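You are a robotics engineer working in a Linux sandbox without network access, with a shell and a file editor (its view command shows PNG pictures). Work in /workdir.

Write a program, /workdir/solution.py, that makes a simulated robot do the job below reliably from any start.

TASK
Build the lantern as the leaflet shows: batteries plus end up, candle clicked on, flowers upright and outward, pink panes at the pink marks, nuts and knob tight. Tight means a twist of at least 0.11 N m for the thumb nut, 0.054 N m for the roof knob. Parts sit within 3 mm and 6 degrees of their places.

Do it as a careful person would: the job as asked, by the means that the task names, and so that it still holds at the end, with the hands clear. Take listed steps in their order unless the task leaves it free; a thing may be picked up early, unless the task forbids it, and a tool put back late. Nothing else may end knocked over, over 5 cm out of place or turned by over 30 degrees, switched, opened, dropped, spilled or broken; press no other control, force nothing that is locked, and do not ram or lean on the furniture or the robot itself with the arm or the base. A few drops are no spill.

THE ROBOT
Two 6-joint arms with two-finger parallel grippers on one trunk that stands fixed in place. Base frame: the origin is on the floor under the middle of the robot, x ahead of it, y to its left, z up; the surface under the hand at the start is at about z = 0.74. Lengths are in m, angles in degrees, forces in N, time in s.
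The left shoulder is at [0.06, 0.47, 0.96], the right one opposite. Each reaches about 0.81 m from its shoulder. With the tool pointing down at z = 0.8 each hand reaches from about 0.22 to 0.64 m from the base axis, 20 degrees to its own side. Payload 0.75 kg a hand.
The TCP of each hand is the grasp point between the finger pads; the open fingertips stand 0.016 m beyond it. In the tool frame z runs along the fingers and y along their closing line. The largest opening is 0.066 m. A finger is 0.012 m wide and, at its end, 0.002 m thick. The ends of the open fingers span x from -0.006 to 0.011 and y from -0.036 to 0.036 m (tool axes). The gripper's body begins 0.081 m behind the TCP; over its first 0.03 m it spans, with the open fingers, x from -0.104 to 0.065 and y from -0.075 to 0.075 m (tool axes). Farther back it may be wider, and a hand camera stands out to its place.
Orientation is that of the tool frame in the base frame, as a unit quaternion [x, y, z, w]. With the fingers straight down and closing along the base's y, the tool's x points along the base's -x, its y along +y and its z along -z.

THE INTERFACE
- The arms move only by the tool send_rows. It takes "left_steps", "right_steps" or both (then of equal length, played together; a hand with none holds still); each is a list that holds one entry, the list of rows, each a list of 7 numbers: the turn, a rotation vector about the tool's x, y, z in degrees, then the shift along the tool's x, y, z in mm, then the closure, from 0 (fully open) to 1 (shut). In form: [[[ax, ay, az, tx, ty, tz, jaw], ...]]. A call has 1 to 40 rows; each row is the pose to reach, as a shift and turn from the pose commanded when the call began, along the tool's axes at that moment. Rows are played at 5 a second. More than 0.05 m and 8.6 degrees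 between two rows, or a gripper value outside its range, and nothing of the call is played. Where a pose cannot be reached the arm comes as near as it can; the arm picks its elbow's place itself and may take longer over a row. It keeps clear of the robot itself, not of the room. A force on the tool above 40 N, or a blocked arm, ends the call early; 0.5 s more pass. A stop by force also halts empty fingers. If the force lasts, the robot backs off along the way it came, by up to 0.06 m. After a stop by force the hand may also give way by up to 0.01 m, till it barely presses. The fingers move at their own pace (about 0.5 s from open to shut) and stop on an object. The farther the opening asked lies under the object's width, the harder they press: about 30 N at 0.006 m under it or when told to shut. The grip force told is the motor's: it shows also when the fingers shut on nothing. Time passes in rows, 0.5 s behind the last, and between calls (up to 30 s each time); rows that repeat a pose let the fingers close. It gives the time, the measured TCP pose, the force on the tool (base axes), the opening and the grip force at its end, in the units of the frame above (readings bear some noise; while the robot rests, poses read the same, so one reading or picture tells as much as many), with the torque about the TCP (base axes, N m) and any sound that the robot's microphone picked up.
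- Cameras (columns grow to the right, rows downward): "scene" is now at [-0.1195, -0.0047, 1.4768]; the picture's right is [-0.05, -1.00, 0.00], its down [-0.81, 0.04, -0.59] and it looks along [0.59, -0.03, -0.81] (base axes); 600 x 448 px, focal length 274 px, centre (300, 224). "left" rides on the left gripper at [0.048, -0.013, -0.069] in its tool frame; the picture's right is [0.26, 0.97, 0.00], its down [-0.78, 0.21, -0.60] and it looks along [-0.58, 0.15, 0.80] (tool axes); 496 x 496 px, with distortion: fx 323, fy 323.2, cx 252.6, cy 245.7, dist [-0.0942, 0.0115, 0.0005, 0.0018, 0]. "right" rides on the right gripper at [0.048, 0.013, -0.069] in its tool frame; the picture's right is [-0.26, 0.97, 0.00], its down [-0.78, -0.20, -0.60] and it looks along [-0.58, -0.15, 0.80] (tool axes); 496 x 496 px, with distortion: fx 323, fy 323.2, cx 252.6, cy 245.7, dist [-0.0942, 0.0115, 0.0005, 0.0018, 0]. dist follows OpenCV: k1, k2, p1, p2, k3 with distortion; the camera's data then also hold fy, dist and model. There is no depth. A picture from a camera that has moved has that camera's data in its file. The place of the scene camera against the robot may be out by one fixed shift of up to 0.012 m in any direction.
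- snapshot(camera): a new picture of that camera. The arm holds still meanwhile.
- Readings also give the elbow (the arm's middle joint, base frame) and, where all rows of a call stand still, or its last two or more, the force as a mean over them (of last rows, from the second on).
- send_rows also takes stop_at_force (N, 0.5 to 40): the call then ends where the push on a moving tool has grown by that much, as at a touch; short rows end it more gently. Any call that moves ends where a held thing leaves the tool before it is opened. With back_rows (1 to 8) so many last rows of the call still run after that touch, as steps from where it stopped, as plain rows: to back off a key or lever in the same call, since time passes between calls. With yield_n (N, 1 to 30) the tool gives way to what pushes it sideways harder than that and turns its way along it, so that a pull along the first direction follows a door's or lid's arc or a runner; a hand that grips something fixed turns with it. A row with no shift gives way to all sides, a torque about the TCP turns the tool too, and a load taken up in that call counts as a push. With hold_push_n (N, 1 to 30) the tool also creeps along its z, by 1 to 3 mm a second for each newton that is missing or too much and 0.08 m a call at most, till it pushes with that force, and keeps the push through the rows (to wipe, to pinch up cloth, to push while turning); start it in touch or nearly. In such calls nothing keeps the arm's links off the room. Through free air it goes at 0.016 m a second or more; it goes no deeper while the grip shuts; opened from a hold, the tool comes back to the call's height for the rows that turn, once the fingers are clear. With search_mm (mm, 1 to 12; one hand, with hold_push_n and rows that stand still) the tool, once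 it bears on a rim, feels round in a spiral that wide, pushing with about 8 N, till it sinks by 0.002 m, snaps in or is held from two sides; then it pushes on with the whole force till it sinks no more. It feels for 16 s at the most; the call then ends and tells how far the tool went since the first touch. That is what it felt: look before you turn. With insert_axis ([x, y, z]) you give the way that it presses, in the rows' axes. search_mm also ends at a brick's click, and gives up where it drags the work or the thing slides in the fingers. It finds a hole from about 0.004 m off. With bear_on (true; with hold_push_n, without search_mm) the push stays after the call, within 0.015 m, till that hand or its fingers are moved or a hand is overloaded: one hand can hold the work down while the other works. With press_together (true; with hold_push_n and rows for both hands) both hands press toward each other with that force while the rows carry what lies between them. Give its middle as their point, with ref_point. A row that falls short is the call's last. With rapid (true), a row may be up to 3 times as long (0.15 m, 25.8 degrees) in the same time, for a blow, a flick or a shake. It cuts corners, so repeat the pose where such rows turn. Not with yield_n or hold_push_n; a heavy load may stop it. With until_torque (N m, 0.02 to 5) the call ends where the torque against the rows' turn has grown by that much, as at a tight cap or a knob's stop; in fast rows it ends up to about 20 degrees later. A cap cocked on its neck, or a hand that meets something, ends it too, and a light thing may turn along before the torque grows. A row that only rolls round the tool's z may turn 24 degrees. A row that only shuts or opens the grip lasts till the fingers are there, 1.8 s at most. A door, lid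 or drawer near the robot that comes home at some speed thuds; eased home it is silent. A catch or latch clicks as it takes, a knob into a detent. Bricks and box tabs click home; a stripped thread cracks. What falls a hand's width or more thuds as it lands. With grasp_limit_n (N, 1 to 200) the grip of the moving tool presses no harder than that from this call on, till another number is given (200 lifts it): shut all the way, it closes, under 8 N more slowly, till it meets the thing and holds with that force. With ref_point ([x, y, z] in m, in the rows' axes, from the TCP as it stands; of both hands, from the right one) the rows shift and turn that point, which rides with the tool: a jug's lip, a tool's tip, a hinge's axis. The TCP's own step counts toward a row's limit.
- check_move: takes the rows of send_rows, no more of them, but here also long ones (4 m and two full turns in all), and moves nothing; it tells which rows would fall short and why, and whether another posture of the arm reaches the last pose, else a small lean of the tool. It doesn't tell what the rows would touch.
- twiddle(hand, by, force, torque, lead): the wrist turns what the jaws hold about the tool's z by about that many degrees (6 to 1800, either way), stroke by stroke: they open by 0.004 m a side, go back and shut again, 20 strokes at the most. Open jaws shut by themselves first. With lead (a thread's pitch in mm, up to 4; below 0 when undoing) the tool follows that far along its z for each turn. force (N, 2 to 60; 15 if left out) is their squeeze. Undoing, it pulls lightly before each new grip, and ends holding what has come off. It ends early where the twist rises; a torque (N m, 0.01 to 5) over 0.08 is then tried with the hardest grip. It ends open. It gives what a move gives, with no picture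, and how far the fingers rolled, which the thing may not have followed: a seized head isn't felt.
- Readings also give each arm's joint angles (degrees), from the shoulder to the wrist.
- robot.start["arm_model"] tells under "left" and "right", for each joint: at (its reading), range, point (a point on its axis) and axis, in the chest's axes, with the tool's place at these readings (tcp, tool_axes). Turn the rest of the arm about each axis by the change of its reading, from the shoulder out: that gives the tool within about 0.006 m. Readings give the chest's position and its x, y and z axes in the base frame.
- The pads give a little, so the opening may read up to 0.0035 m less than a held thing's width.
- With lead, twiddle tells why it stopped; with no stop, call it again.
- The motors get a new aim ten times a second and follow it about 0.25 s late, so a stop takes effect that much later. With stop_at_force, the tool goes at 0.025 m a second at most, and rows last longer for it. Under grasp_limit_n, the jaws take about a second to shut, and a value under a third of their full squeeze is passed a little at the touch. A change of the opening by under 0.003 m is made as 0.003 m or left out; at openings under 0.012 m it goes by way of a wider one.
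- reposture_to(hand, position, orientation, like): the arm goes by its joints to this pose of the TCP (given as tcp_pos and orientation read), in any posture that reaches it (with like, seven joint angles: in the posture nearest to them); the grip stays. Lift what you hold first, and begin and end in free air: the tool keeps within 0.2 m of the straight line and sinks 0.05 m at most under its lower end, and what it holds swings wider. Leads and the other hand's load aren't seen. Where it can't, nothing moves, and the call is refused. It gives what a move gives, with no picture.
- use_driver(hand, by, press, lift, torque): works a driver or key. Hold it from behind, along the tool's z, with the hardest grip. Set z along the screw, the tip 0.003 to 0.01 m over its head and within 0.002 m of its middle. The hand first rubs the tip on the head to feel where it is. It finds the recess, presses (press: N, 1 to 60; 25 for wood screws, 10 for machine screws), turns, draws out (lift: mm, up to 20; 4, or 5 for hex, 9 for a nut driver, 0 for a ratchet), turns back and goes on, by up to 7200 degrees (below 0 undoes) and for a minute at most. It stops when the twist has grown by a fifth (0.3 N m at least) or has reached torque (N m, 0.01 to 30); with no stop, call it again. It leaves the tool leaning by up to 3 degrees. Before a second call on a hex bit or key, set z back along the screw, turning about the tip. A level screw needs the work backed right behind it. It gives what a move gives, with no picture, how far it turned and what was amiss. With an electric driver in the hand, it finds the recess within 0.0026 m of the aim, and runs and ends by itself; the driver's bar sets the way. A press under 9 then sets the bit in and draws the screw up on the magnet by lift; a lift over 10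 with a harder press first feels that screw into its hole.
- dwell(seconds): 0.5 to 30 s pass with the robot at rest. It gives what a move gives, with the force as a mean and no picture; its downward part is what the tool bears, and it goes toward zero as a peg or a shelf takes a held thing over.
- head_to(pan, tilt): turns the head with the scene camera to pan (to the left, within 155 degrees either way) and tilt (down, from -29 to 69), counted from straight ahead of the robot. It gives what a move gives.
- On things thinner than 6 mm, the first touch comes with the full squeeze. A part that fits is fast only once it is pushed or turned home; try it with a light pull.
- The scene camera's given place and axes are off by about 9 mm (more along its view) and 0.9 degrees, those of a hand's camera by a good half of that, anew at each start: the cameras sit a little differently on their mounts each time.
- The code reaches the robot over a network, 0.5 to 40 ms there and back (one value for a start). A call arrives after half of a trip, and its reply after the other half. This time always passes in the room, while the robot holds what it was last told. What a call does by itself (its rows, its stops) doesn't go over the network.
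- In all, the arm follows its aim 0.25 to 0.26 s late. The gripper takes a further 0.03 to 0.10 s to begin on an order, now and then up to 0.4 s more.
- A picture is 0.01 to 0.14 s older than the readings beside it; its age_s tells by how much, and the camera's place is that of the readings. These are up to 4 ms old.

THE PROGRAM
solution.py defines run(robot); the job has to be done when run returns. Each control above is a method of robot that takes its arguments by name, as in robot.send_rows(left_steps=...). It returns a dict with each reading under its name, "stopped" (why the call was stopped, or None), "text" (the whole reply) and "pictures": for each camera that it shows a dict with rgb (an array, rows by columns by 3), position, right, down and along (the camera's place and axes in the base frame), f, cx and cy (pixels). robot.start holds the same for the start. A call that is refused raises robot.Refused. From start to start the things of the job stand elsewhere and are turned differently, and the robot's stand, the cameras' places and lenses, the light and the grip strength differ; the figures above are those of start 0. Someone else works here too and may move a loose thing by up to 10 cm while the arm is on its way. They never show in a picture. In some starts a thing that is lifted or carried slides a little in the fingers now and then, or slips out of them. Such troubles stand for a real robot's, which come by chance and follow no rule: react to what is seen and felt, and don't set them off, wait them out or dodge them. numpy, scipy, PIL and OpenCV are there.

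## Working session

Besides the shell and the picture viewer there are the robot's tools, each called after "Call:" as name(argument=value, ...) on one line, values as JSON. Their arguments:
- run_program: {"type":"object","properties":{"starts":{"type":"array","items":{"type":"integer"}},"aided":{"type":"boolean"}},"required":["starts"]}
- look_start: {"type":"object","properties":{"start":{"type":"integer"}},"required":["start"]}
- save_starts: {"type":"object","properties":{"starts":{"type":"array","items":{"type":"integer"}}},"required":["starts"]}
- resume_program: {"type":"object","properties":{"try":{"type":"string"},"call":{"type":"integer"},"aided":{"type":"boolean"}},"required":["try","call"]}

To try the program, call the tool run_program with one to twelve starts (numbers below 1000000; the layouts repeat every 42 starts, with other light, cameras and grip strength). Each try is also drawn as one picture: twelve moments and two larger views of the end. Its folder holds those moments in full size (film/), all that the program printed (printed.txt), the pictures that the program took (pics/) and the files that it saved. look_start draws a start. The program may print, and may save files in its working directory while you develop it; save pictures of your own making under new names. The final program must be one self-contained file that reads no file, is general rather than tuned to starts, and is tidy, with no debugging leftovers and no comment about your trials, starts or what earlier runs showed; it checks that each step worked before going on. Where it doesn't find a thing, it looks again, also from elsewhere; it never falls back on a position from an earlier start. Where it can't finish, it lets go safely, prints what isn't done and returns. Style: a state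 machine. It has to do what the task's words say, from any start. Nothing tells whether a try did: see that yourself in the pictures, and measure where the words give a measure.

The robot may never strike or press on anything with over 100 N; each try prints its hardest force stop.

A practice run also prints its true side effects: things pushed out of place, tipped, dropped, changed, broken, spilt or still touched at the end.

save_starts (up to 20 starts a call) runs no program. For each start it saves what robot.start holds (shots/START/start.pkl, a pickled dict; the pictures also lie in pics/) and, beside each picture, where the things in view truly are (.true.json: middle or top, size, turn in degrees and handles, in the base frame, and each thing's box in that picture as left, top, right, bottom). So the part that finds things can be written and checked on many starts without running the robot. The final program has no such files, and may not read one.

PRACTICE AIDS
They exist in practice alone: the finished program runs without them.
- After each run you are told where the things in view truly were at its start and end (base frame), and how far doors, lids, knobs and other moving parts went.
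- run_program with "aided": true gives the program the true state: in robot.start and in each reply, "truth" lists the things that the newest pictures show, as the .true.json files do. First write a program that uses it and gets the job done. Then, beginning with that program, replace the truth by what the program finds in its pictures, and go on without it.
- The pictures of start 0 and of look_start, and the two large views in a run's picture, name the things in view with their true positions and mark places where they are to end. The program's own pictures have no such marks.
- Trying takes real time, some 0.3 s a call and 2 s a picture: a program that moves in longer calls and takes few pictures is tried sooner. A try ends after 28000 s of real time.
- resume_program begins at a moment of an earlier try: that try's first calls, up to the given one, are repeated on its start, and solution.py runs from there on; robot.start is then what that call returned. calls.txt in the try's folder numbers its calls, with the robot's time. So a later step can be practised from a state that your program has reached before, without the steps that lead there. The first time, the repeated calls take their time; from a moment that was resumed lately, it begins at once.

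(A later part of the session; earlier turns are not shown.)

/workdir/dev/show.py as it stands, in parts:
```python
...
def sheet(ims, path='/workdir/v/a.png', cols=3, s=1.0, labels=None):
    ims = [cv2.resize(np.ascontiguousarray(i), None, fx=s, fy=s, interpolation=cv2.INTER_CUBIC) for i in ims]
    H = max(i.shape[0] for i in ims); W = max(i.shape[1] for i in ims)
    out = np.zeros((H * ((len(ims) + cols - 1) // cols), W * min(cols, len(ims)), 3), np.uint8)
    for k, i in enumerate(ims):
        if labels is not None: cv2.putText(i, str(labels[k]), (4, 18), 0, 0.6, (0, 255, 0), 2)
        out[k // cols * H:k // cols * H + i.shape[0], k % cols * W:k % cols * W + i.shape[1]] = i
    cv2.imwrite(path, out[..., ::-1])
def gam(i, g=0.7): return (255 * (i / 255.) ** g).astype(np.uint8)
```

```bash
cd /workdir; ls; ls dev src runs; cat dev/kin.py; cat dev/ex.py
```

```text
dev
pics
runs
shots
solution.py
src
start0
v
dev:
__pycache__
cam.py
ex.py
finger.pkl
fitarm0.py
fitfinger.py
fitkit.py
kin.py
kit.pkl
show.py

runs:
003_start4
005_start4
006_start4
007_start4
008_start0
008_start4
008_start9

src:
s00_head.py
s20_shape.py
s30_vision.py
import numpy as np
from scipy.spatial.transform import Rotation as Rot
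np.set_printoptions(precision=4, suppress=True, linewidth=200)
SH = {'left': np.array([0.06, 0.47, 0.96]), 'right': np.array([0.06, -0.47, 0.96])}
SG = {'left': np.array([-1, 1, 1, -1, 1, -1.]), 'right': np.ones(6)}
LO = np.radians([-175, -104, 2, -175, -105, -175.]); HI = np.radians([175, 70, 178, 175, 126, 175.])
UA = np.array([0.05955, 0, 0.3]); FA = 0.3; WL = 0.1998
TOOL = np.array([[0, 0, 1.], [0, 1, 0], [-1, 0, 0]])
def rx(a): c, s = np.cos(a), np.sin(a); return np.array([[1, 0, 0], [0, c, -s], [0, s, c]])
def ry(a): c, s = np.cos(a), np.sin(a); return np.array([[c, 0, s], [0, 1, 0], [-s, 0, c]])
def rz(a): c, s = np.cos(a), np.sin(a); return np.array([[c, -s, 0], [s, c, 0], [0, 0, 1]])
def pose(p, R):
    T = np.eye(4); T[:3, :3] = R; T[:3, 3] = p; return T
def inv(T):
    return pose(-T[:3, :3].T @ T[:3, 3], T[:3, :3].T)
def qread(h, r):
    return np.radians(np.array(r[h + '_joint angles'])[[0, 1, 3, 4, 5, 6]]) * SG[h]
def tread(h, r):
    return pose(r[h + '_tcp_pos'], Rot.from_quat(r[h + '_orientation']).as_matrix())
def chain(h, q):
    R1 = rz(q[0]); R2 = R1 @ ry(q[1]); e = SH[h] + R2 @ UA
    R3 = R2 @ ry(q[2] - np.pi / 2); w = e + R3[:, 0] * FA
    R4 = R3 @ rx(q[3]); R5 = R4 @ ry(q[4]); R6 = R5 @ rx(q[5])
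    T = pose(w + R6[:, 0] * WL, R6 @ TOOL)
    pts = np.array([SH[h], SH[h], e, w, w, w]); ax = np.array([[0, 0, 1.], R1[:, 1], R1[:, 1], R3[:, 0], R4[:, 1], R5[:, 0]])
    return T, pts, ax
def fk(h, q): return chain(h, q)[0]
def jac(h, q):
    T, pts, ax = chain(h, q)
    return np.vstack([np.cross(ax, T[:3, 3] - pts).T, ax.T])
def ik(h, T, near=None):
    R6 = T[:3, :3] @ TOOL.T
    w = T[:3, 3] - R6[:, 0] * WL - SH[h]
    q1 = np.arctan2(w[1], w[0]); r = np.hypot(w[0], w[1]); d = np.hypot(r, w[2]); a = np.linalg.norm(UA)
    c = (d * d - a * a - FA * FA) / (2 * a * FA)
    if abs(c) > 1: return None
    bend = np.arccos(c); off = np.arctan2(UA[0], UA[2])
    q2 = np.arctan2(r, w[2]) - np.arctan2(FA * np.sin(bend), a + FA * c) - off
    q3 = bend + off
    M = (rz(q1) @ ry(q2 + q3 - np.pi / 2)).T @ R6
    sols = []
    for s in (1, -1):
        q5 = s * np.arccos(np.clip(M[0, 0], -1, 1))
        q4 = np.arctan2(s * M[1, 0], -s * M[2, 0]); q6 = np.arctan2(s * M[0, 1], s * M[0, 2])
        sols.append(np.array([q1, q2, q3, q4, q5, q6]))
    if near is None: return sols[0]
    sols = [near + (s - near + np.pi) % (2 * np.pi) - np.pi for s in sols]
    return min(sols, key=lambda s: np.abs(s - near).sum())
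def ok(q, m=3):
    return q is not None and np.all(q > LO + np.radians(m)) and np.all(q < HI - np.radians(m)) and q[2] > np.radians(25)
def diff(A, B):
    return np.r_[(A[:3, 3] - B[:3, 3]) * 1000, Rot.from_matrix(A[:3, :3] @ B[:3, :3].T).as_rotvec(degrees=True)]
def down(yaw=0.0, pitch=0.0, roll=0.0):
    return rz(np.radians(yaw)) @ ry(-np.radians(pitch)) @ rz(np.radians(roll)) @ np.diag([-1.0, 1.0, -1.0])
from kin import *
import pickle, time
LOG = []
def slim(r): return {k: v for k, v in r.items() if k not in ('pictures',)}
class Arm:
    def __init__(s, robot, h):
        s.robot, s.h = robot, h
        s.T = tread(h, robot.start); s.jaw = 0.0; s.r = robot.start; s.q = qread(h, robot.start)
    def repo(s, T):
        r = s.robot.reposture_to(hand=s.h, position=[float(x) for x in T[:3, 3]], orientation=[float(x) for x in Rot.from_matrix(T[:3, :3]).as_quat()])
        s.T = T.copy(); s.r = r; s.q = qread(s.h, r); LOG.append(('repo', s.h, T.copy(), slim(r))); return r
    def rows(s, Ts, jaws):
        Ti = inv(s.T); out = []
        for T, j in zip(Ts, jaws):
            D = Ti @ T
            out.append([float(x) for x in (*Rot.from_matrix(D[:3, :3]).as_rotvec(degrees=True), *(D[:3, 3] * 1000), j)])
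        return out
    def line(s, A, B, v=0.03, w=8):
        d = B[:3, 3] - A[:3, 3]; rv = Rot.from_matrix(A[:3, :3].T @ B[:3, :3]).as_rotvec()
        n = int(max(1, np.ceil(np.linalg.norm(d) / v), np.ceil(np.degrees(np.linalg.norm(rv)) / w)))
        return [pose(A[:3, 3] + d * k / n, A[:3, :3] @ Rot.from_rotvec(rv * k / n).as_matrix()) for k in range(1, n + 1)]
    def play(s, Ts, jaw=None, tag='go', **kw):
        jaw = s.jaw if jaw is None else jaw
        q = s.q
        for T in Ts:
            q = ik(s.h, T, q)
            if not ok(q): print('UNREACH', s.h, T[:3, 3], None if q is None else np.degrees(q)); return None
        for i in range(0, len(Ts), 40):
            c = Ts[i:i + 40]
            r = s.robot.send_rows(**{s.h + '_steps': [s.rows(c, [jaw] * len(c))]}, **kw)
            s.T = c[-1].copy()
        s.jaw = jaw; s.r = r; s.q = qread(s.h, r); LOG.append((tag, s.h, s.T.copy(), slim(r)))
        if r['stopped']: print('STOP', r['stopped'])
        return r
    def go(s, T, jaw=None, v=0.03, hold=2, **kw):
        Ts = s.line(s.T, T, v); return s.play(Ts + Ts[-1:] * hold, jaw, **kw)
    def snap(s, cam=None):
        r = s.robot.snapshot(camera=cam or s.h); p = r['pictures'][cam or s.h]
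        LOG.append(('snap', cam or s.h, s.T.copy(), dict(slim(s.r), truth=r.get('truth'), pic=p))); return p
def save(): pickle.dump(LOG, open('log.pkl', 'wb'))
def camT(h, start):
    p = start['pictures'][h]
    return inv(tread(h, start)) @ pose(p['position'], np.array([p['right'], p['down'], p['along']]).T)
def viewpose(h, X, target, dist, azim, elev, px=(250, 150), near=None, rolls=range(0, 360, 10)):
    """camera sees target from direction (azim: heading of sight, elev: degrees below level)"""
    d = np.array([np.cos(np.radians(elev)) * np.cos(np.radians(azim)), np.cos(np.radians(elev)) * np.sin(np.radians(azim)), -np.sin(np.radians(elev))])
    v = np.array([(px[0] - 252.6) / 323, (px[1] - 245.7) / 323, 1.0]); v /= np.linalg.norm(v)
    R0 = Rot.align_vectors([d], [v])[0].as_matrix(); best = None
    for a in rolls:
        R = Rot.from_rotvec(d * np.radians(a)).as_matrix() @ R0
        T = pose(np.array(target) - d * dist, R) @ inv(X)
        q = ik(h, T)
        if not ok(q, 8) or q[4] < np.radians(15): continue
        P, pts, _ = chain(h, q)
        body = np.array([[-0.104, 0, -0.09], [0.065, 0, -0.09], [0, 0.075, -0.085], [0, -0.075, -0.085], [0, 0.036, 0.016], [0, -0.036, 0.016]]) @ T[:3, :3].T + T[:3, 3]
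        if body[:, 2].min() < 0.9 or pts[3][2] < 0.95: continue
        cost = abs(q[3]) + 0.5 * abs(q[5]) + (0.3 * np.abs(q - near).sum() if near is not None else 0)
        if best is None or cost < best[0]: best = (cost, T, q)
    return best and best[1:]
def jmove(A, q1, jaw=None, hold=2, lift=0.0):
    q0 = ik(A.h, A.T, A.q); n = 2
    while True:
        Ts = [fk(A.h, q0 + (q1 - q0) * k / n) for k in range(n + 1)]
        if all(np.linalg.norm(diff(a, b)[:3]) < 40 and np.linalg.norm(diff(a, b)[3:]) < 8 for a, b in zip(Ts, Ts[1:])): break
        n += 1
    return A.play(Ts[1:] + Ts[-1:] * hold, jaw)
def visit(A, T, q, z=1.03):
    U = A.T.copy(); U[2, 3] = max(U[2, 3], min(z, U[2, 3] + 0.06))
    if ok(ik(A.h, U, A.q)): A.go(U, hold=0)
    V = T.copy(); V[2, 3] = max(V[2, 3], min(z, V[2, 3] + 0.06))
    qv = ik(A.h, V, q)
    if ok(qv): jmove(A, qv, hold=0)
    jmove(A, q, hold=3)
```

```bash
cd /workdir; cat src/s00_head.py src/s20_shape.py src/s30_vision.py; cat dev/fitkit.py; cat dev/show.py
```

```text
import itertools

import cv2
import numpy as np
from scipy.spatial import ConvexHull
from scipy.spatial.transform import Rotation

cv2.setNumThreads(1)
MM = 1e-3
DEG = np.pi / 180
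UP = np.array([0.0, 0.0, 1.0])
HANDS = ("left", "right")


# ---------------------------------------------------------------- rigid motions

def rot_x(a):
    c, s = np.cos(a), np.sin(a)
    return np.array([[1, 0, 0], [0, c, -s], [0, s, c]])


def rot_y(a):
    c, s = np.cos(a), np.sin(a)
    return np.array([[c, 0, s], [0, 1, 0], [-s, 0, c]])


def rot_z(a):
    c, s = np.cos(a), np.sin(a)
    return np.array([[c, -s, 0], [s, c, 0], [0, 0, 1]])


def rot_exp(w):
    return cv2.Rodrigues(np.asarray(w, float))[0]


def rot_log(R):
    v = 0.5 * np.array([R[2, 1] - R[1, 2], R[0, 2] - R[2, 0], R[1, 0] - R[0, 1]])
    s, c = np.linalg.norm(v), 0.5 * (np.trace(R) - 1)
    if c < -0.9:
        return Rotation.from_matrix(R).as_rotvec()
    return v if s < 1e-9 else v * np.arctan2(s, c) / s


def pose(p=(0, 0, 0), R=None):
    T = np.eye(4)
    T[:3, 3] = p
    if R is not None:
        T[:3, :3] = R
    return T


def inverse(T):
    return pose(-T[:3, :3].T @ T[:3, 3], T[:3, :3].T)


def apply(T, points):
    return np.asarray(points) @ T[:3, :3].T + T[:3, 3]


def shifted(T, d):
    return pose(T[:3, 3] + d, T[:3, :3])


def nudged(T, x):
    """T shifted by x[:3] and turned by x[3:] about its own origin, both in the parent's axes."""
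    return pose(T[:3, 3] + x[:3], rot_exp(x[3:]) @ T[:3, :3])


def offset(A, B):
    """The x with nudged(B, x) == A."""
    return np.r_[A[:3, 3] - B[:3, 3], rot_log(A[:3, :3] @ B[:3, :3].T)]


def unit(v):
    return v / (np.linalg.norm(v, axis=-1, keepdims=True) + 1e-12)


def wrap(a, period=2 * np.pi):
    return (a + period / 2) % period - period / 2


def turn_onto(a, b):
    """The least rotation that takes the unit vector a to b."""
    axis = np.cross(a, b)
    if np.linalg.norm(axis) < 1e-9:
        axis = np.cross(a, [0.3, 0.8, 0.5])
    return rot_exp(unit(axis) * np.arccos(np.clip(a @ b, -1, 1)))


def spread(shift, turn):
    """A 6x6 covariance from standard deviations (numbers or triples)."""
    return np.diag(np.r_[np.broadcast_to(shift, 3), np.broadcast_to(turn, 3)] ** 2)
from s00_head import *


# ---------------------------------------------------------------- shapes

class Shape:
    """A rigid thing as convex solids (to hide and to hit) and edges (to be seen)."""

    def __init__(self, step=2 * MM):
        self.step = step
        self.solids, self.rounds = [], []
        self.points, self.tangents = np.zeros((0, 3)), np.zeros((0, 3))

    def solid(self, corners):
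        corners = np.asarray(corners, float)
        planes = np.unique(ConvexHull(corners).equations.round(7), axis=0)
        self.solids.append((planes, corners))

    def edge(self, points, tangents):
        self.points = np.vstack([self.points, points])
        self.tangents = np.vstack([self.tangents, tangents])

    def line(self, a, b):
        a, b = np.asarray(a, float), np.asarray(b, float)
        n = max(2, int(round(np.linalg.norm(b - a) / self.step)))
        t = (np.arange(n) + 1) / (n + 1)
        self.edge(a + t[:, None] * (b - a), np.tile(unit(b - a), (n, 1)))

    def loop(self, corners):
        for a, b in zip(corners, np.roll(corners, -1, axis=0)):
            self.line(a, b)

    def rectangle(self, x, y, z, dx, dy):
        self.loop([(x + i * dx / 2, y + j * dy / 2, z) for i, j in ((-1, -1), (1, -1), (1, 1), (-1, 1))])

    def circle(self, x, y, z, r):
        a = np.linspace(0, 2 * np.pi, max(12, int(2 * np.pi * r / self.step)), endpoint=False)
        self.edge(np.c_[x + r * np.cos(a), y + r * np.sin(a), z + 0 * a], np.c_[-np.sin(a), np.cos(a), 0 * a])

    def box(self, x, y, z0, z1, dx, dy, edges=True):
        square = [(x + i * dx / 2, y + j * dy / 2) for i, j in ((-1, -1), (1, -1), (1, 1), (-1, 1))]
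        self.solid([(*c, z) for c in square for z in (z0, z1)])
        if edges:
            self.rectangle(x, y, z0, dx, dy)
            self.rectangle(x, y, z1, dx, dy)
            for c in square:
                self.line((*c, z0), (*c, z1))

    def barrel(self, x, y, z0, z1, r0, r1=None, rims=(True, True), outline=True):
        r1 = r0 if r1 is None else r1
        a = np.linspace(0, 2 * np.pi, 8 if max(r0, r1) < 5 * MM else 16, endpoint=False)
        self.solid([(x + r * np.cos(t), y + r * np.sin(t), z) for r, z in ((r0, z0), (r1, z1)) for t in a])
        for show, r, z in zip(rims, (r0, r1), (z0, z1)):
            if show:
                self.circle(x, y, z, r)
        if outline:
            self.rounds.append((x, y, z0, z1, r0, r1))

    def edges_from(self, eye):
        """All edge samples, with the outlines of round solids as seen from eye."""
        points, tangents = [self.points], [self.tangents]
        for x, y, z0, z1, r0, r1 in self.rounds:
            d = np.hypot(eye[0] - x, eye[1] - y)
            r_eye = r0 + (r1 - r0) * (eye[2] - z0) / (z1 - z0)
            if abs(r_eye) >= d:
                continue
            n = max(2, int(np.hypot(z1 - z0, r1 - r0) / self.step))
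            t = ((np.arange(n) + 1) / (n + 1))[:, None]
            for side in (-1, 1):
                a = np.arctan2(eye[1] - y, eye[0] - x) + side * np.arccos(r_eye / d)
                p0, p1 = (np.array([x + r * np.cos(a), y + r * np.sin(a), z]) for r, z in ((r0, z0), (r1, z1)))
                points.append(p0 + t * (p1 - p0))
                tangents.append(np.tile(unit(p1 - p0), (n, 1)))
        return np.vstack(points), np.vstack(tangents)

    def hides(self, eye, points, slack=0.15 * MM):
        """Which points lie behind one of the solids; all in the shape's own frame."""
        hidden = np.zeros(len(points), bool)
        rays = points - eye
        for planes, _ in self.solids:
            start = planes[:, :3] @ eye + planes[:, 3] + slack
            rate = rays @ planes[:, :3].T
            t = -start / np.where(np.abs(rate) < 1e-12, 1e-12, rate)
            enter = np.where(rate < 0, t, 0).max(1)
            leave = np.where(rate >= 0, t, 1).min(1)
            hidden |= np.maximum(enter, 0) < np.minimum(leave, 1)
        return hidden
from s20_shape import *


# ---------------------------------------------------------------- pictures and edge fitting

class Picture:
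    """One camera picture with its lens, and the edge maps that fits are scored on."""

    def __init__(self, data):
        self.rgb = np.ascontiguousarray(data["rgb"])
        self.size = np.array(self.rgb.shape[1::-1])
        self.focal = np.array([data["f"], data.get("fy", data["f"])], float)
        self.centre = np.array([data["cx"], data["cy"]], float)
        self.dist = np.array(data.get("dist", np.zeros(5)), float)
        u, _, vt = np.linalg.svd(np.array([data["right"], data["down"], data["along"]]).T)
        self.told = pose(data["position"], u @ vt)
        self.smooth = cv2.GaussianBlur(self.rgb.astype(np.float32), (0, 0), 0.7)
        self.gx, self.gy = (cv2.Sobel(self.smooth, -1, i, 1 - i, ksize=3) / 8 for i in (1, 0))
        level = cv2.blur(self.smooth.mean(2), (5, 5))
        self.floor = 1.0 + 1.5 * float(np.median(np.abs(self.gx))) + 0.012 * level
        self.maps = {}

    def project(self, Q):
        """Pixels of points given in the camera's frame."""
        z = np.maximum(Q[..., 2], 1e-3)
        x, y = Q[..., 0] / z, Q[..., 1] / z
        k1, k2, p1, p2, k3 = self.dist
        r2 = np.minimum(x * x + y * y, 2.5)
        g = 1 + r2 * (k1 + r2 * (k2 + r2 * k3))
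        return self.centre + self.focal * np.stack([x * g + 2 * p1 * x * y + p2 * (r2 + 2 * x * x),
                                                    y * g + p1 * (r2 + 2 * y * y) + 2 * p2 * x * y], -1)

    def rays(self, pixels):
        K = np.array([[self.focal[0], 0, self.centre[0]], [0, self.focal[1], self.centre[1]], [0, 0, 1]])
        flat = cv2.undistortPointsIter(np.asarray(pixels, float).reshape(-1, 1, 2), K, self.dist, None, None, (3, 20, 1e-9))
        return unit(np.c_[flat[:, 0], np.ones(len(flat))])

    def inside(self, Q, margin=3):
        uv = self.project(Q)
        return (Q[..., 2] > 0.015) & (uv > margin).all(-1) & (uv < self.size - 1 - margin).all(-1)

    def sample(self, image, uv):
        uv = np.asarray(uv, np.float32)
        return cv2.remap(image, uv[..., 0], uv[..., 1], cv2.INTER_LINEAR, borderMode=cv2.BORDER_REPLICATE)

    def edge_map(self, reach):
        """For 8 directions: how well an edge of that direction passes within reach pixels."""
        if 0 not in self.maps:
            maps = []
            for a in np.arange(8) * np.pi / 8:
                c, s = np.float32(np.cos(a)), np.float32(np.sin(a))
                across, along = (np.sqrt((g * g).mean(2)) for g in (self.gx * c + self.gy * s, self.gy * c - self.gx * s))
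                m = np.maximum(across - 1.2 * along, 0) / self.floor
                maps.append(m * m / (1 + m * m))
            self.maps[0] = np.array(maps, np.float32)
        if reach not in self.maps:
            disc = cv2.getStructuringElement(cv2.MORPH_ELLIPSE, (2 * reach + 1,) * 2)
            wide = [cv2.GaussianBlur(cv2.dilate(m, disc), (0, 0), 0.3 + 0.6 * reach) for m in self.maps[0]]
            self.maps[reach] = np.array([m - 0.6 * cv2.blur(m, (8 * reach + 9,) * 2) for m in wide])
        return self.maps[reach]

    def find_edges(self, uv, normal, reach):
        """The offset along each normal to the best edge nearby, and that edge's weight."""
        steps = np.arange(-np.ceil(reach) - 1, np.ceil(reach) + 1.25, 0.5)
        tangent = normal @ [[0, 1], [-1, 0]]
        at = uv[:, None] + steps[None, :, None] * normal[:, None]
        gx, gy = (sum(self.sample(g, at + k * tangent[:, None]) for k in (-1.2, 0, 1.2)) / 3 for g in (self.gx, self.gy))
        across = np.sqrt(((gx * normal[:, None, :1] + gy * normal[:, None, 1:]) ** 2).mean(2))
        along = np.sqrt(((gx * tangent[:, None, :1] + gy * tangent[:, None, 1:]) ** 2).mean(2))
        strength = np.maximum(across - 1.2 * along, 0)[:, 1:-1] / self.sample(self.floor, at)[:, 1:-1]
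        before, here, after = across[:, :-2], across[:, 1:-1], across[:, 2:]
        weight = np.where((here >= before) & (here > after), strength ** 2 / (1 + strength ** 2), 0)
        merit = weight * (1 + strength) ** 0.3 * np.exp(-0.5 * (steps[1:-1] / (0.6 * reach)) ** 2)
        i, k = np.arange(len(uv)), merit.argmax(1)
        fine = 0.25 * (before[i, k] - after[i, k]) / np.minimum(before[i, k] - 2 * here[i, k] + after[i, k], -1e-6)
        return steps[1:-1][k] + np.clip(fine, -0.25, 0.25), weight[i, k]


class Fit:
    """Fits the pose of a rigid group of shapes to the edges of one or more pictures.

    views: (picture, camera pose, [(shape, pose) that may hide the group]) in one common frame.
    group: [(shape, pose in the group's frame)].
    """

    def __init__(self, views, group):
        self.views, self.group = views, group

    def visible(self, T, limit=900):
        """For each view the edge samples in sight: points and tangents in the group's frame."""
        found = []
        for picture, camera, others in self.views:
            M = inverse(camera) @ T
            eye = inverse(M)[:3, 3]
            parts = [(A, *shape.edges_from(apply(inverse(A), eye))) for shape, A in self.group]
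            P = np.vstack([apply(A, p) for A, p, _ in parts])
            D = np.vstack([d @ A[:3, :3].T for A, _, d in parts])
            sight = P - eye
            span = np.linalg.norm(np.cross(unit(sight), D), axis=1)
            keep = np.flatnonzero(picture.inside(apply(M, P)) & (span > 0.2))
            if len(keep) > 3 * limit:
                keep = keep[np.linspace(0, len(keep) - 1, 3 * limit).astype(int)]
            for shape, A in self.group:
                keep = keep[~shape.hides(apply(inverse(A), eye), apply(inverse(A), P[keep]))]
            for shape, A in others:
                B = inverse(A) @ T
                keep = keep[~shape.hides(apply(B, eye), apply(B, P[keep] - 1.5 * MM * unit(sight[keep])), -0.6 * MM)]
            if len(keep) > limit:
                keep = keep[np.linspace(0, len(keep) - 1, limit).astype(int)]
            found.append((P[keep], D[keep]))
        return found

    def linearise(self, T, seen):
        """For each view: pixels, edge normals and d(pixel)/d(nudge of T)."""
        out = []
        for (picture, camera, _), (P, D) in zip(self.views, seen):
            R = camera[:3, :3]
            arm = P @ T[:3, :3].T
            Q = (arm + T[:3, 3] - camera[:3, 3]) @ R
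            uv = picture.project(Q)
            slope = np.stack([(picture.project(Q + 1e-5 * R[k]) - uv) / 1e-5 for k in range(3)], -1)
            tangent = unit(np.einsum("nij,nj->ni", slope, D @ T[:3, :3].T))
            out.append((uv, tangent @ [[0, 1], [-1, 0]], np.concatenate([slope, np.cross(arm[:, None], slope)], -1)))
        return out

    def search(self, T, cov, keep=4, budget=2500):
        """Poses within about 2.5 sigma of T where many edges of the right direction lie."""
        lines = self.linearise(T, self.visible(T, 160))
        if sum(len(uv) for uv, _, _ in lines) < 12:
            return [T], 1.0
        values, vectors = np.linalg.eigh(cov)
        root = vectors * np.sqrt(np.maximum(values, 0))
        effect = np.vstack([np.einsum("ni,nij->nj", n, J) for _, n, J in lines]) @ root
        _, sizes, axes = np.linalg.svd(effect / np.sqrt(len(effect)), full_matrices=False)
        step = 1.3
        while np.prod(2 * np.floor(2.5 * sizes / step) + 1) > 2 * budget:
            step *= 1.15
        counts = np.floor(2.5 * sizes / step).astype(int)
        if not counts.any():
            return [T], 1.0
        grid = np.array(list(itertools.product(*[np.arange(-c, c + 1) * step / (s + 1e-9) for c, s in zip(counts, sizes)])))
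        grid = grid[(grid ** 2).sum(1) < 10]
        moves = grid @ axes @ root.T
        score = -0.004 * (grid ** 2).sum(1)
        for (picture, _, _), (uv, normal, J) in zip(self.views, lines):
            at = np.rint(uv + (moves @ J.reshape(-1, 6).T).reshape(len(moves), -1, 2)).astype(int)
            at = np.clip(at, 0, picture.size - 1)
            direction = np.rint(np.arctan2(normal[:, 1], normal[:, 0]) * 8 / np.pi).astype(int) % 8
            score += picture.edge_map(int(np.clip(round(0.6 * step), 1, 4)))[direction, at[..., 1], at[..., 0]].sum(1) / len(effect)
        best = []
        while len(best) < keep and score.max() > -1:
            k = score.argmax()
            best.append(nudged(T, moves[k]))
            score[np.linalg.norm((grid - grid[k]) * sizes, axis=1) < 2.1 * step] = -2
        return best, step

    def refine(self, T, prior, cov, reaches):
        """Returns the pose, the information that the pictures gave, and the share of edges found."""
        stiffness = np.linalg.inv(cov)
        info, share, count = np.zeros((6, 6)), 0.0, 0
        for n, reach in enumerate(reaches):
            if n % 3 == 0:
                seen = self.visible(T)
                count = sum(len(P) for P, _ in seen)
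                if count < 12:
                    return T, np.zeros((6, 6)), 0.0, count
            rows = [(np.einsum("ni,nij->nj", normal, J), *view[0].find_edges(uv, normal, reach))
                    for view, (uv, normal, J) in zip(self.views, self.linearise(T, seen)) if len(uv)]
            A, gap, weight = (np.concatenate(part) for part in zip(*rows))
            trust = 4.0 * min(1.0, 60 / count)
            x, away = np.zeros(6), offset(T, prior)
            for _ in range(4):
                w = weight / (1 + ((gap - A @ x) / (0.3 * reach)) ** 2) ** 2
                info = trust * (A.T * w) @ A
                x = np.linalg.solve(info + stiffness, trust * (A.T * w) @ gap - stiffness @ away)
            T = nudged(T, x)
            share = float((weight * np.exp(-0.5 * ((gap - A @ x) / 0.7) ** 2)).mean())
        return T, info, share, count

    def solve(self, prior, cov, keep=4):
        """Searches round the prior and refines; returns (pose, information, share, count)."""
        starts, step = self.search(prior, cov, keep)
        rough = [self.refine(T, prior, cov, (max(3, 1.5 * step), max(3, step), 2.5)) for T in starts]
        stiffness = np.linalg.inv(cov)
        T = max(rough, key=lambda r: r[2] - 0.002 * offset(r[0], prior) @ stiffness @ offset(r[0], prior))[0]
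        return self.refine(T, prior, cov, (2.5, 2, 2, 1.6, 1.6))
import sys; sys.path.insert(0,'../src')
from s30_vision import *
import pickle
from show import sheet,gam
np.set_printoptions(precision=3,suppress=True,linewidth=200)
def finger_shape(gap):
    S=Shape()
    for s in(-1,1):
        f=lambda pts:[(x*MM,s*(gap/2+y*MM),z*MM) for x,y,z in pts]
        S.solid(f([(-1.6,0,16.7),(8.2,0,16.7),(-1.6,1.7,16.7),(8.2,1.7,16.7),(-25,6.3,-48),(-25,30,-48),(21,6.8,-48),(21,30,-48)]))
        S.solid(f([(x,y,z) for x in(-25,28) for y in(6.5,36) for z in(-45,-85)]))
    return S
def nominal(h):
    s=1 if h=='left' else -1
    R=np.array([[s*0.2563,0.9666,0],[-0.7757,s*0.2052,-0.5967],[-0.5766,s*0.153,0.8025]]).T
    u,_,vt=np.linalg.svd(R); return pose([0.048,-s*0.0128,-0.0688],u@vt)
G=dict(bx=480,by=0,b=150,bh=20,rs=50,pk=23.4,pd=4,cx=25,cy=43,cd=4,mx=67,mw=10,ml=50,rr=2.9,rt=152,rth=147,fh=3.5,fr=36,rkx=330,rky=0,rkw=30,rkl=84,rkh=12,rko=25,rkr=7.7,m0=275,m1=595,m2=-415,m3=390,gw=4.8,gd=5,pb=3.5,pw=22,fw=132,fz=20,ph=120)
def build(g):
    g={k:v*MM for k,v in g.items()}; S=Shape(4*MM); z=0.751; x,y=g['bx'],g['by']; t=z+g['bh']
    S.box(x,y,z,t,g['b'],g['b']); S.rectangle(x,y,t,g['cx'],g['cy'])
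    for i in(-1,1):
        S.rectangle(x+i*g['mx'],y,t+0.2*MM,g['mw'],g['ml'])
        for j in(-1,1):
            a,b=x+i*g['rs'],y+j*g['rs']; S.rectangle(a,b,t,g['pk'],g['pk']); S.barrel(a,b,t,z+g['rt'],g['rr'],rims=(False,True))
            S.circle(0.39+i*g['rs'],0.3+j*g['rs'],z+g['fz'],g['fh'])
        S.circle(g['rkx'],g['rky']+i*g['rko'],z+g['rkh'],g['rkr'])
    S.box(g['rkx'],g['rky'],z,z+g['rkh'],g['rkw'],g['rkl'])
    S.box(0.39,0.3,z+g['fz']-0.006,z+g['fz'],g['fw'],g['fw']); S.circle(0.39,0.3,z+g['fz'],g['fr'])
    S.step=12*MM; S.rectangle((g['m0']+g['m1'])/2,(g['m2']+g['m3'])/2,z,g['m1']-g['m0'],g['m3']-g['m2']); S.step=4*MM
    for k in range(4):
        c=np.array([0.545,0.15+0.06*k,0]); h=g['pw']/2; w=g['gw']/2; d=h-g['gd']
        S.box(c[0],c[1],z,z+g['ph'],g['pw'],g['pw'],edges=False); S.circle(c[0],c[1],z+g['ph'],g['pb'])
        ring=np.vstack([np.array([(h,-h,0),(h,-w,0),(d,-w,0),(d,w,0),(h,w,0)])@rot_z(q*np.pi/2).T for q in range(4)])+c
        S.loop(ring+[0,0,z+g['ph']])
        for p in ring[::5]: S.line(p+[0,0,z],p+[0,0,z+g['ph']])
    return S
def clutter():
    S=Shape()
    for x in(0.483,0.553):
        for y in(-0.18,-0.31): S.box(x,y,0.751,0.864,0.008,0.087,False); S.box(x,y,0.751,0.765,0.025,0.07,False)
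    S.barrel(0.405,-0.245,0.751,0.83,0.027);S.barrel(0.405,-0.15,0.751,0.797,0.025);S.barrel(0.312,0.159,0.751,0.785,0.046,0.02)
    return S
def draw(p,views,group,T,col=(255,0,0)):
    im=gam(p.rgb).copy(); im=cv2.resize(im,None,fx=2,fy=2,interpolation=cv2.INTER_CUBIC)
    P,D=Fit(views,group).visible(T,3000)[0]
    for u in p.project(apply(inverse(views[0][1])@T,P)): cv2.circle(im,tuple(np.int32((u*2+0.5)*16)),14,col,-1,16,4)
    return im
if __name__=='__main__':
    v,Xs=pickle.load(open('finger.pkl','rb')); X=dict(left=Xs[0],right=Xs[1])
    L=pickle.load(open('../runs/007_start4/log.pkl','rb')); S=build(G); items=[]; CL=clutter(); FS=finger_shape(0.066)
    for n,l in enumerate(L):
        if l[0]!='snap' or l[1]=='scene': continue
        p=Picture(l[3]['pic']); h=l[1]
        if n+1 in(6,9,13,73,75,77,80,101,104): continue
        C=p.told; f=Fit([(p,np.eye(4),[(FS,inverse(X[h])),(CL,inverse(C))])],[(S,inverse(C))])
        T,info,sh,cnt=f.solve(np.eye(4),spread(0.006,0.04),8); p.maps={}
        C=inverse(inverse(C)@np.eye(4))@inverse(T); print(n+1,h,round(sh,2),cnt,offset(C,p.told)*[1e3,1e3,1e3,57.3,57.3,57.3])
        items.append([n+1,h,p,C,l[3]])
    keys=list(G); free=[k for k in keys if k not in('pd','cd','rth','fz','ph')]
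    for it,reach in enumerate((6,5,4,3,2.5,2,2,1.6)):
        K=len(free);N=K+6*len(items);H=np.zeros((N,N));b=np.zeros(N);S=build(G);Sd=[build({**G,k:G[k]+1e-3}) for k in free];st=[]
        for c,(n,h,p,C,r) in enumerate(items):
            eye=C[:3,3];P,D=S.edges_from(eye);Ci=inverse(C);keep=p.inside(apply(Ci,P))&~S.hides(eye,P)&~CL.hides(eye,P)&(np.linalg.norm(np.cross(unit(P-eye),D),axis=1)>0.2)
            B=X[h]@Ci; keep&=~FS.hides(apply(B,eye),apply(B,P),-1*MM)
            P,D=P[keep],D[keep];uv=p.project(apply(Ci,P));nn=unit(p.project(apply(Ci,P+1e-5*D))-uv)@[[0,1],[-1,0]]
            gap,w=p.find_edges(uv,nn,reach);w0=w;w=w/(1+(gap/(0.35*reach))**2)**2;J=[]
            for s in Sd:
                P2=s.edges_from(eye)[0]
                J.append(((p.project(apply(Ci,P2[keep]))-uv)*nn).sum(1)/1e-3 if len(P2)==len(keep) else 0*gap)
            J+=[((p.project(apply(inverse(nudged(C,1e-6*e)),P))-uv)*nn).sum(1)/1e-6 for e in np.eye(6)]
            J=np.array(J).T;idx=np.r_[0:K,K+6*c:K+6+6*c];H[np.ix_(idx,idx)]+=(J.T*w)@J;b[idx]+=(J.T*w)@gap;st.append((np.sqrt((w*gap**2).sum()/w.sum()),w.mean()))
            items[c][4]['info']=(J[:,K:].T*w)@J[:,K:]
        H[:K,:K]+=np.eye(K)*0.1;H[K:,K:]+=np.eye(N-K)*100;x=np.linalg.solve(H,b)
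        for k,d in zip(free,x): G[k]+=d+1e-4
        for c,i in enumerate(items): i[3]=nudged(i[3],x[K+6*c:K+6+6*c])
        print(reach,np.mean(st,0))
    print({k:round(float(v),2) for k,v in G.items()})
    for (n,h,p,C,r),s in zip(items,st):
        Tt=C@inverse(X[h]);Tr=p.told@inverse(nominal(h));e=offset(Tt,Tr)
        print(n,h,np.round(s,2),e*[1e3,1e3,1e3,57.3,57.3,57.3],'tool axes',Tr[:3,:3].T@e[:3]*1e3,Tr[:3,:3].T@e[3:]*57.3)
    pickle.dump((G,[(n,h,C,p.told,{k:v for k,v in r.items() if k!='pic'}) for n,h,p,C,r in items]),open('kit.pkl','wb'))
    S=build(G);sheet([draw(p,[(p,C,[(FS,C@inverse(X[h])),(CL,np.eye(4))])],[(S,np.eye(4))],np.eye(4)) for n,h,p,C,r in items if n in(24,39,88,63)],cols=2,s=0.8)
import pickle, cv2, numpy as np, sys
def sheet(ims, path='/workdir/v/a.png', cols=3, s=1.0, labels=None):
    ims = [cv2.resize(np.ascontiguousarray(i), None, fx=s, fy=s, interpolation=cv2.INTER_CUBIC) for i in ims]
    H = max(i.shape[0] for i in ims); W = max(i.shape[1] for i in ims)
    out = np.zeros((H * ((len(ims) + cols - 1) // cols), W * min(cols, len(ims)), 3), np.uint8)
    for k, i in enumerate(ims):
        if labels is not None: cv2.putText(i, str(labels[k]), (4, 18), 0, 0.6, (0, 255, 0), 2)
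        out[k // cols * H:k // cols * H + i.shape[0], k % cols * W:k % cols * W + i.shape[1]] = i
    cv2.imwrite(path, out[..., ::-1])
def gam(i, g=0.7): return (255 * (i / 255.) ** g).astype(np.uint8)
```

View /workdir/start0/pics/000_scene.png

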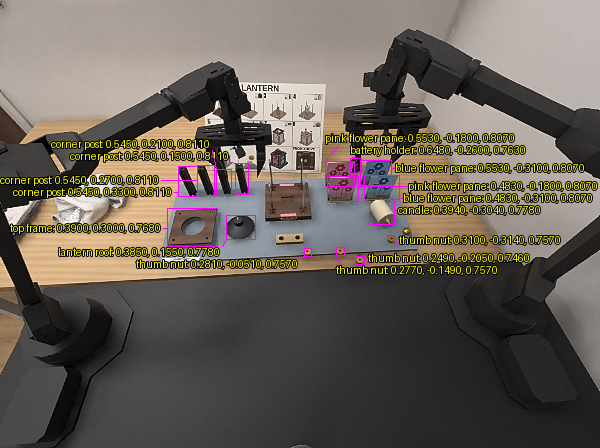

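```bash
cd /workdir; cat solution.py; ls v; ls runs/007_start4 runs/007_start4/pics | head -60; cat dev/fitarm0.py
```

```text
import sys; sys.path.insert(0, '/workdir/dev')
from ex import *
def run(robot):
    L, R = Arm(robot, 'left'), Arm(robot, 'right')
    X = {h: camT(h, robot.start) for h in ('left', 'right')}
    PL, PR = pose([0.28, 0.36, 1.08], down()), pose([0.28, -0.36, 1.08], down())
    L.repo(PL); R.repo(PR)
    L.go(pose([0.45, 0.40, 1.10], down(-10, 45))); R.go(pose([0.45, -0.40, 1.10], down(10, 45)))
    for j in (0, 0.3, 0.6, 0.85, 1.0):
        for A in (L, R): A.go(A.T, j, hold=4); A.snap(); print(len(LOG), A.h, j, A.r[A.h + '_finger_gap'])
    L.go(PL, 0); R.go(PR, 0)
    c = np.array([0.36, -0.06, 1.02])
    v = viewpose('left', X['left'], c + [0, 0, 0.06], 0.27, -75, 10, (250, 170), L.q)
    visit(L, *v)
    for yaw in (0, 45, 90, 135, 180, -45):
        T = pose(c, down(yaw)); q = ik('right', T, R.q)
        if not ok(q): print('skip', yaw); continue
        jmove(R, q, 0.0); L.snap(); LOG[-1][3]['other'] = slim(R.r); print(len(LOG), yaw)
        if yaw in (0, 90, 180):
            R.go(R.T, 1.0, hold=4); L.snap(); LOG[-1][3]['other'] = slim(R.r)
    save()
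a.png
b.png
c.png
runs/007_start4:
calls.txt
film
film.png
log.pkl
pics
printed.txt
solution.py

runs/007_start4/pics:
000_left.json
000_left.png
000_right.json
000_right.png
000_scene.json
000_scene.png
003_scene.json
003_scene.png
006_left.json
006_left.png
010_left.json
010_left.png
015_left.json
015_left.png
020_left.json
020_left.png
024_left.json
024_left.png
028_left.json
028_left.png
032_left.json
032_left.png
037_left.json
037_left.png
042_left.json
042_left.png
047_left.json
047_left.png
052_left.json
052_left.png
057_left.json
057_left.png
062_left.json
062_left.png
066_left.json
066_left.png
071_left.json
071_left.png
076_left.json
076_left.png
081_left.json
081_left.png
089_right.json
089_right.png
091_right.json
091_right.png
093_right.json
093_right.png
097_right.json
097_right.png
import pickle,sys
sys.path.insert(0,'../src')
import kin
from fitkit import *
from scipy.optimize import least_squares
G,items=pickle.load(open('kit.pkl','rb')); v,Xs=pickle.load(open('finger.pkl','rb')); X=dict(left=Xs[0],right=Xs[1])
for h in HANDS:
    it=[i for i in items if i[1]==h and i[0]!=94]
    qs=[kin.ik(h,i[3]@inverse(nominal(h)),kin.qread(h,i[4])) for i in it]
    for i,q in zip(it,qs):
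        qt=kin.ik(h,i[2]@inverse(X[h]),q)
        print(i[0],np.degrees(q).round(0),None if qt is None else np.degrees(qt-q).round(2), np.degrees(q-kin.qread(h,i[4])).round(2))
    def res(x):
        return np.r_[np.concatenate([offset(kin.fk(h,q+x[:6])@nudged(np.eye(4),x[6:12]),i[2]@inverse(X[h]))*[1e3,1e3,1e3,300,300,300] for i,q in zip(it,qs)]),x[6:12]*[1e2,1e2,1e2,30,30,30]]
    x=least_squares(res,np.zeros(12)).x; print(np.degrees(x[:6]),x[6:9]*1e3,np.degrees(x[9:])); print(res(x)[:-6].reshape(-1,6).round(2))
```

```bash
cd /workdir/dev; python -c "
import pickle
from show import *
L=pickle.load(open('../runs/007_start4/log.pkl','rb'))
s=[(n+1,l) for n,l in enumerate(L) if l[0]=='snap']
print([(n,l[1]) for n,l in s])
sheet([gam(l[3]['pic']['rgb']) for n,l in s[1:]],cols=8,s=0.4,labels=[n for n,l in s[1:]])
"
```

```text
[(3, 'scene'), (6, 'left'), (9, 'left'), (13, 'left'), (17, 'left'), (21, 'left'), (24, 'left'), (27, 'left'), (31, 'left'), (35, 'left'), (39, 'left'), (43, 'left'), (47, 'left'), (51, 'left'), (55, 'left'), (59, 'left'), (63, 'left'), (67, 'left'), (73, 'right'), (75, 'right'), (77, 'right'), (80, 'right'), (84, 'right'), (88, 'right'), (91, 'right'), (94, 'right'), (98, 'right'), (101, 'right'), (104, 'right'), (108, 'right'), (112, 'right'), (116, 'right')]
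```

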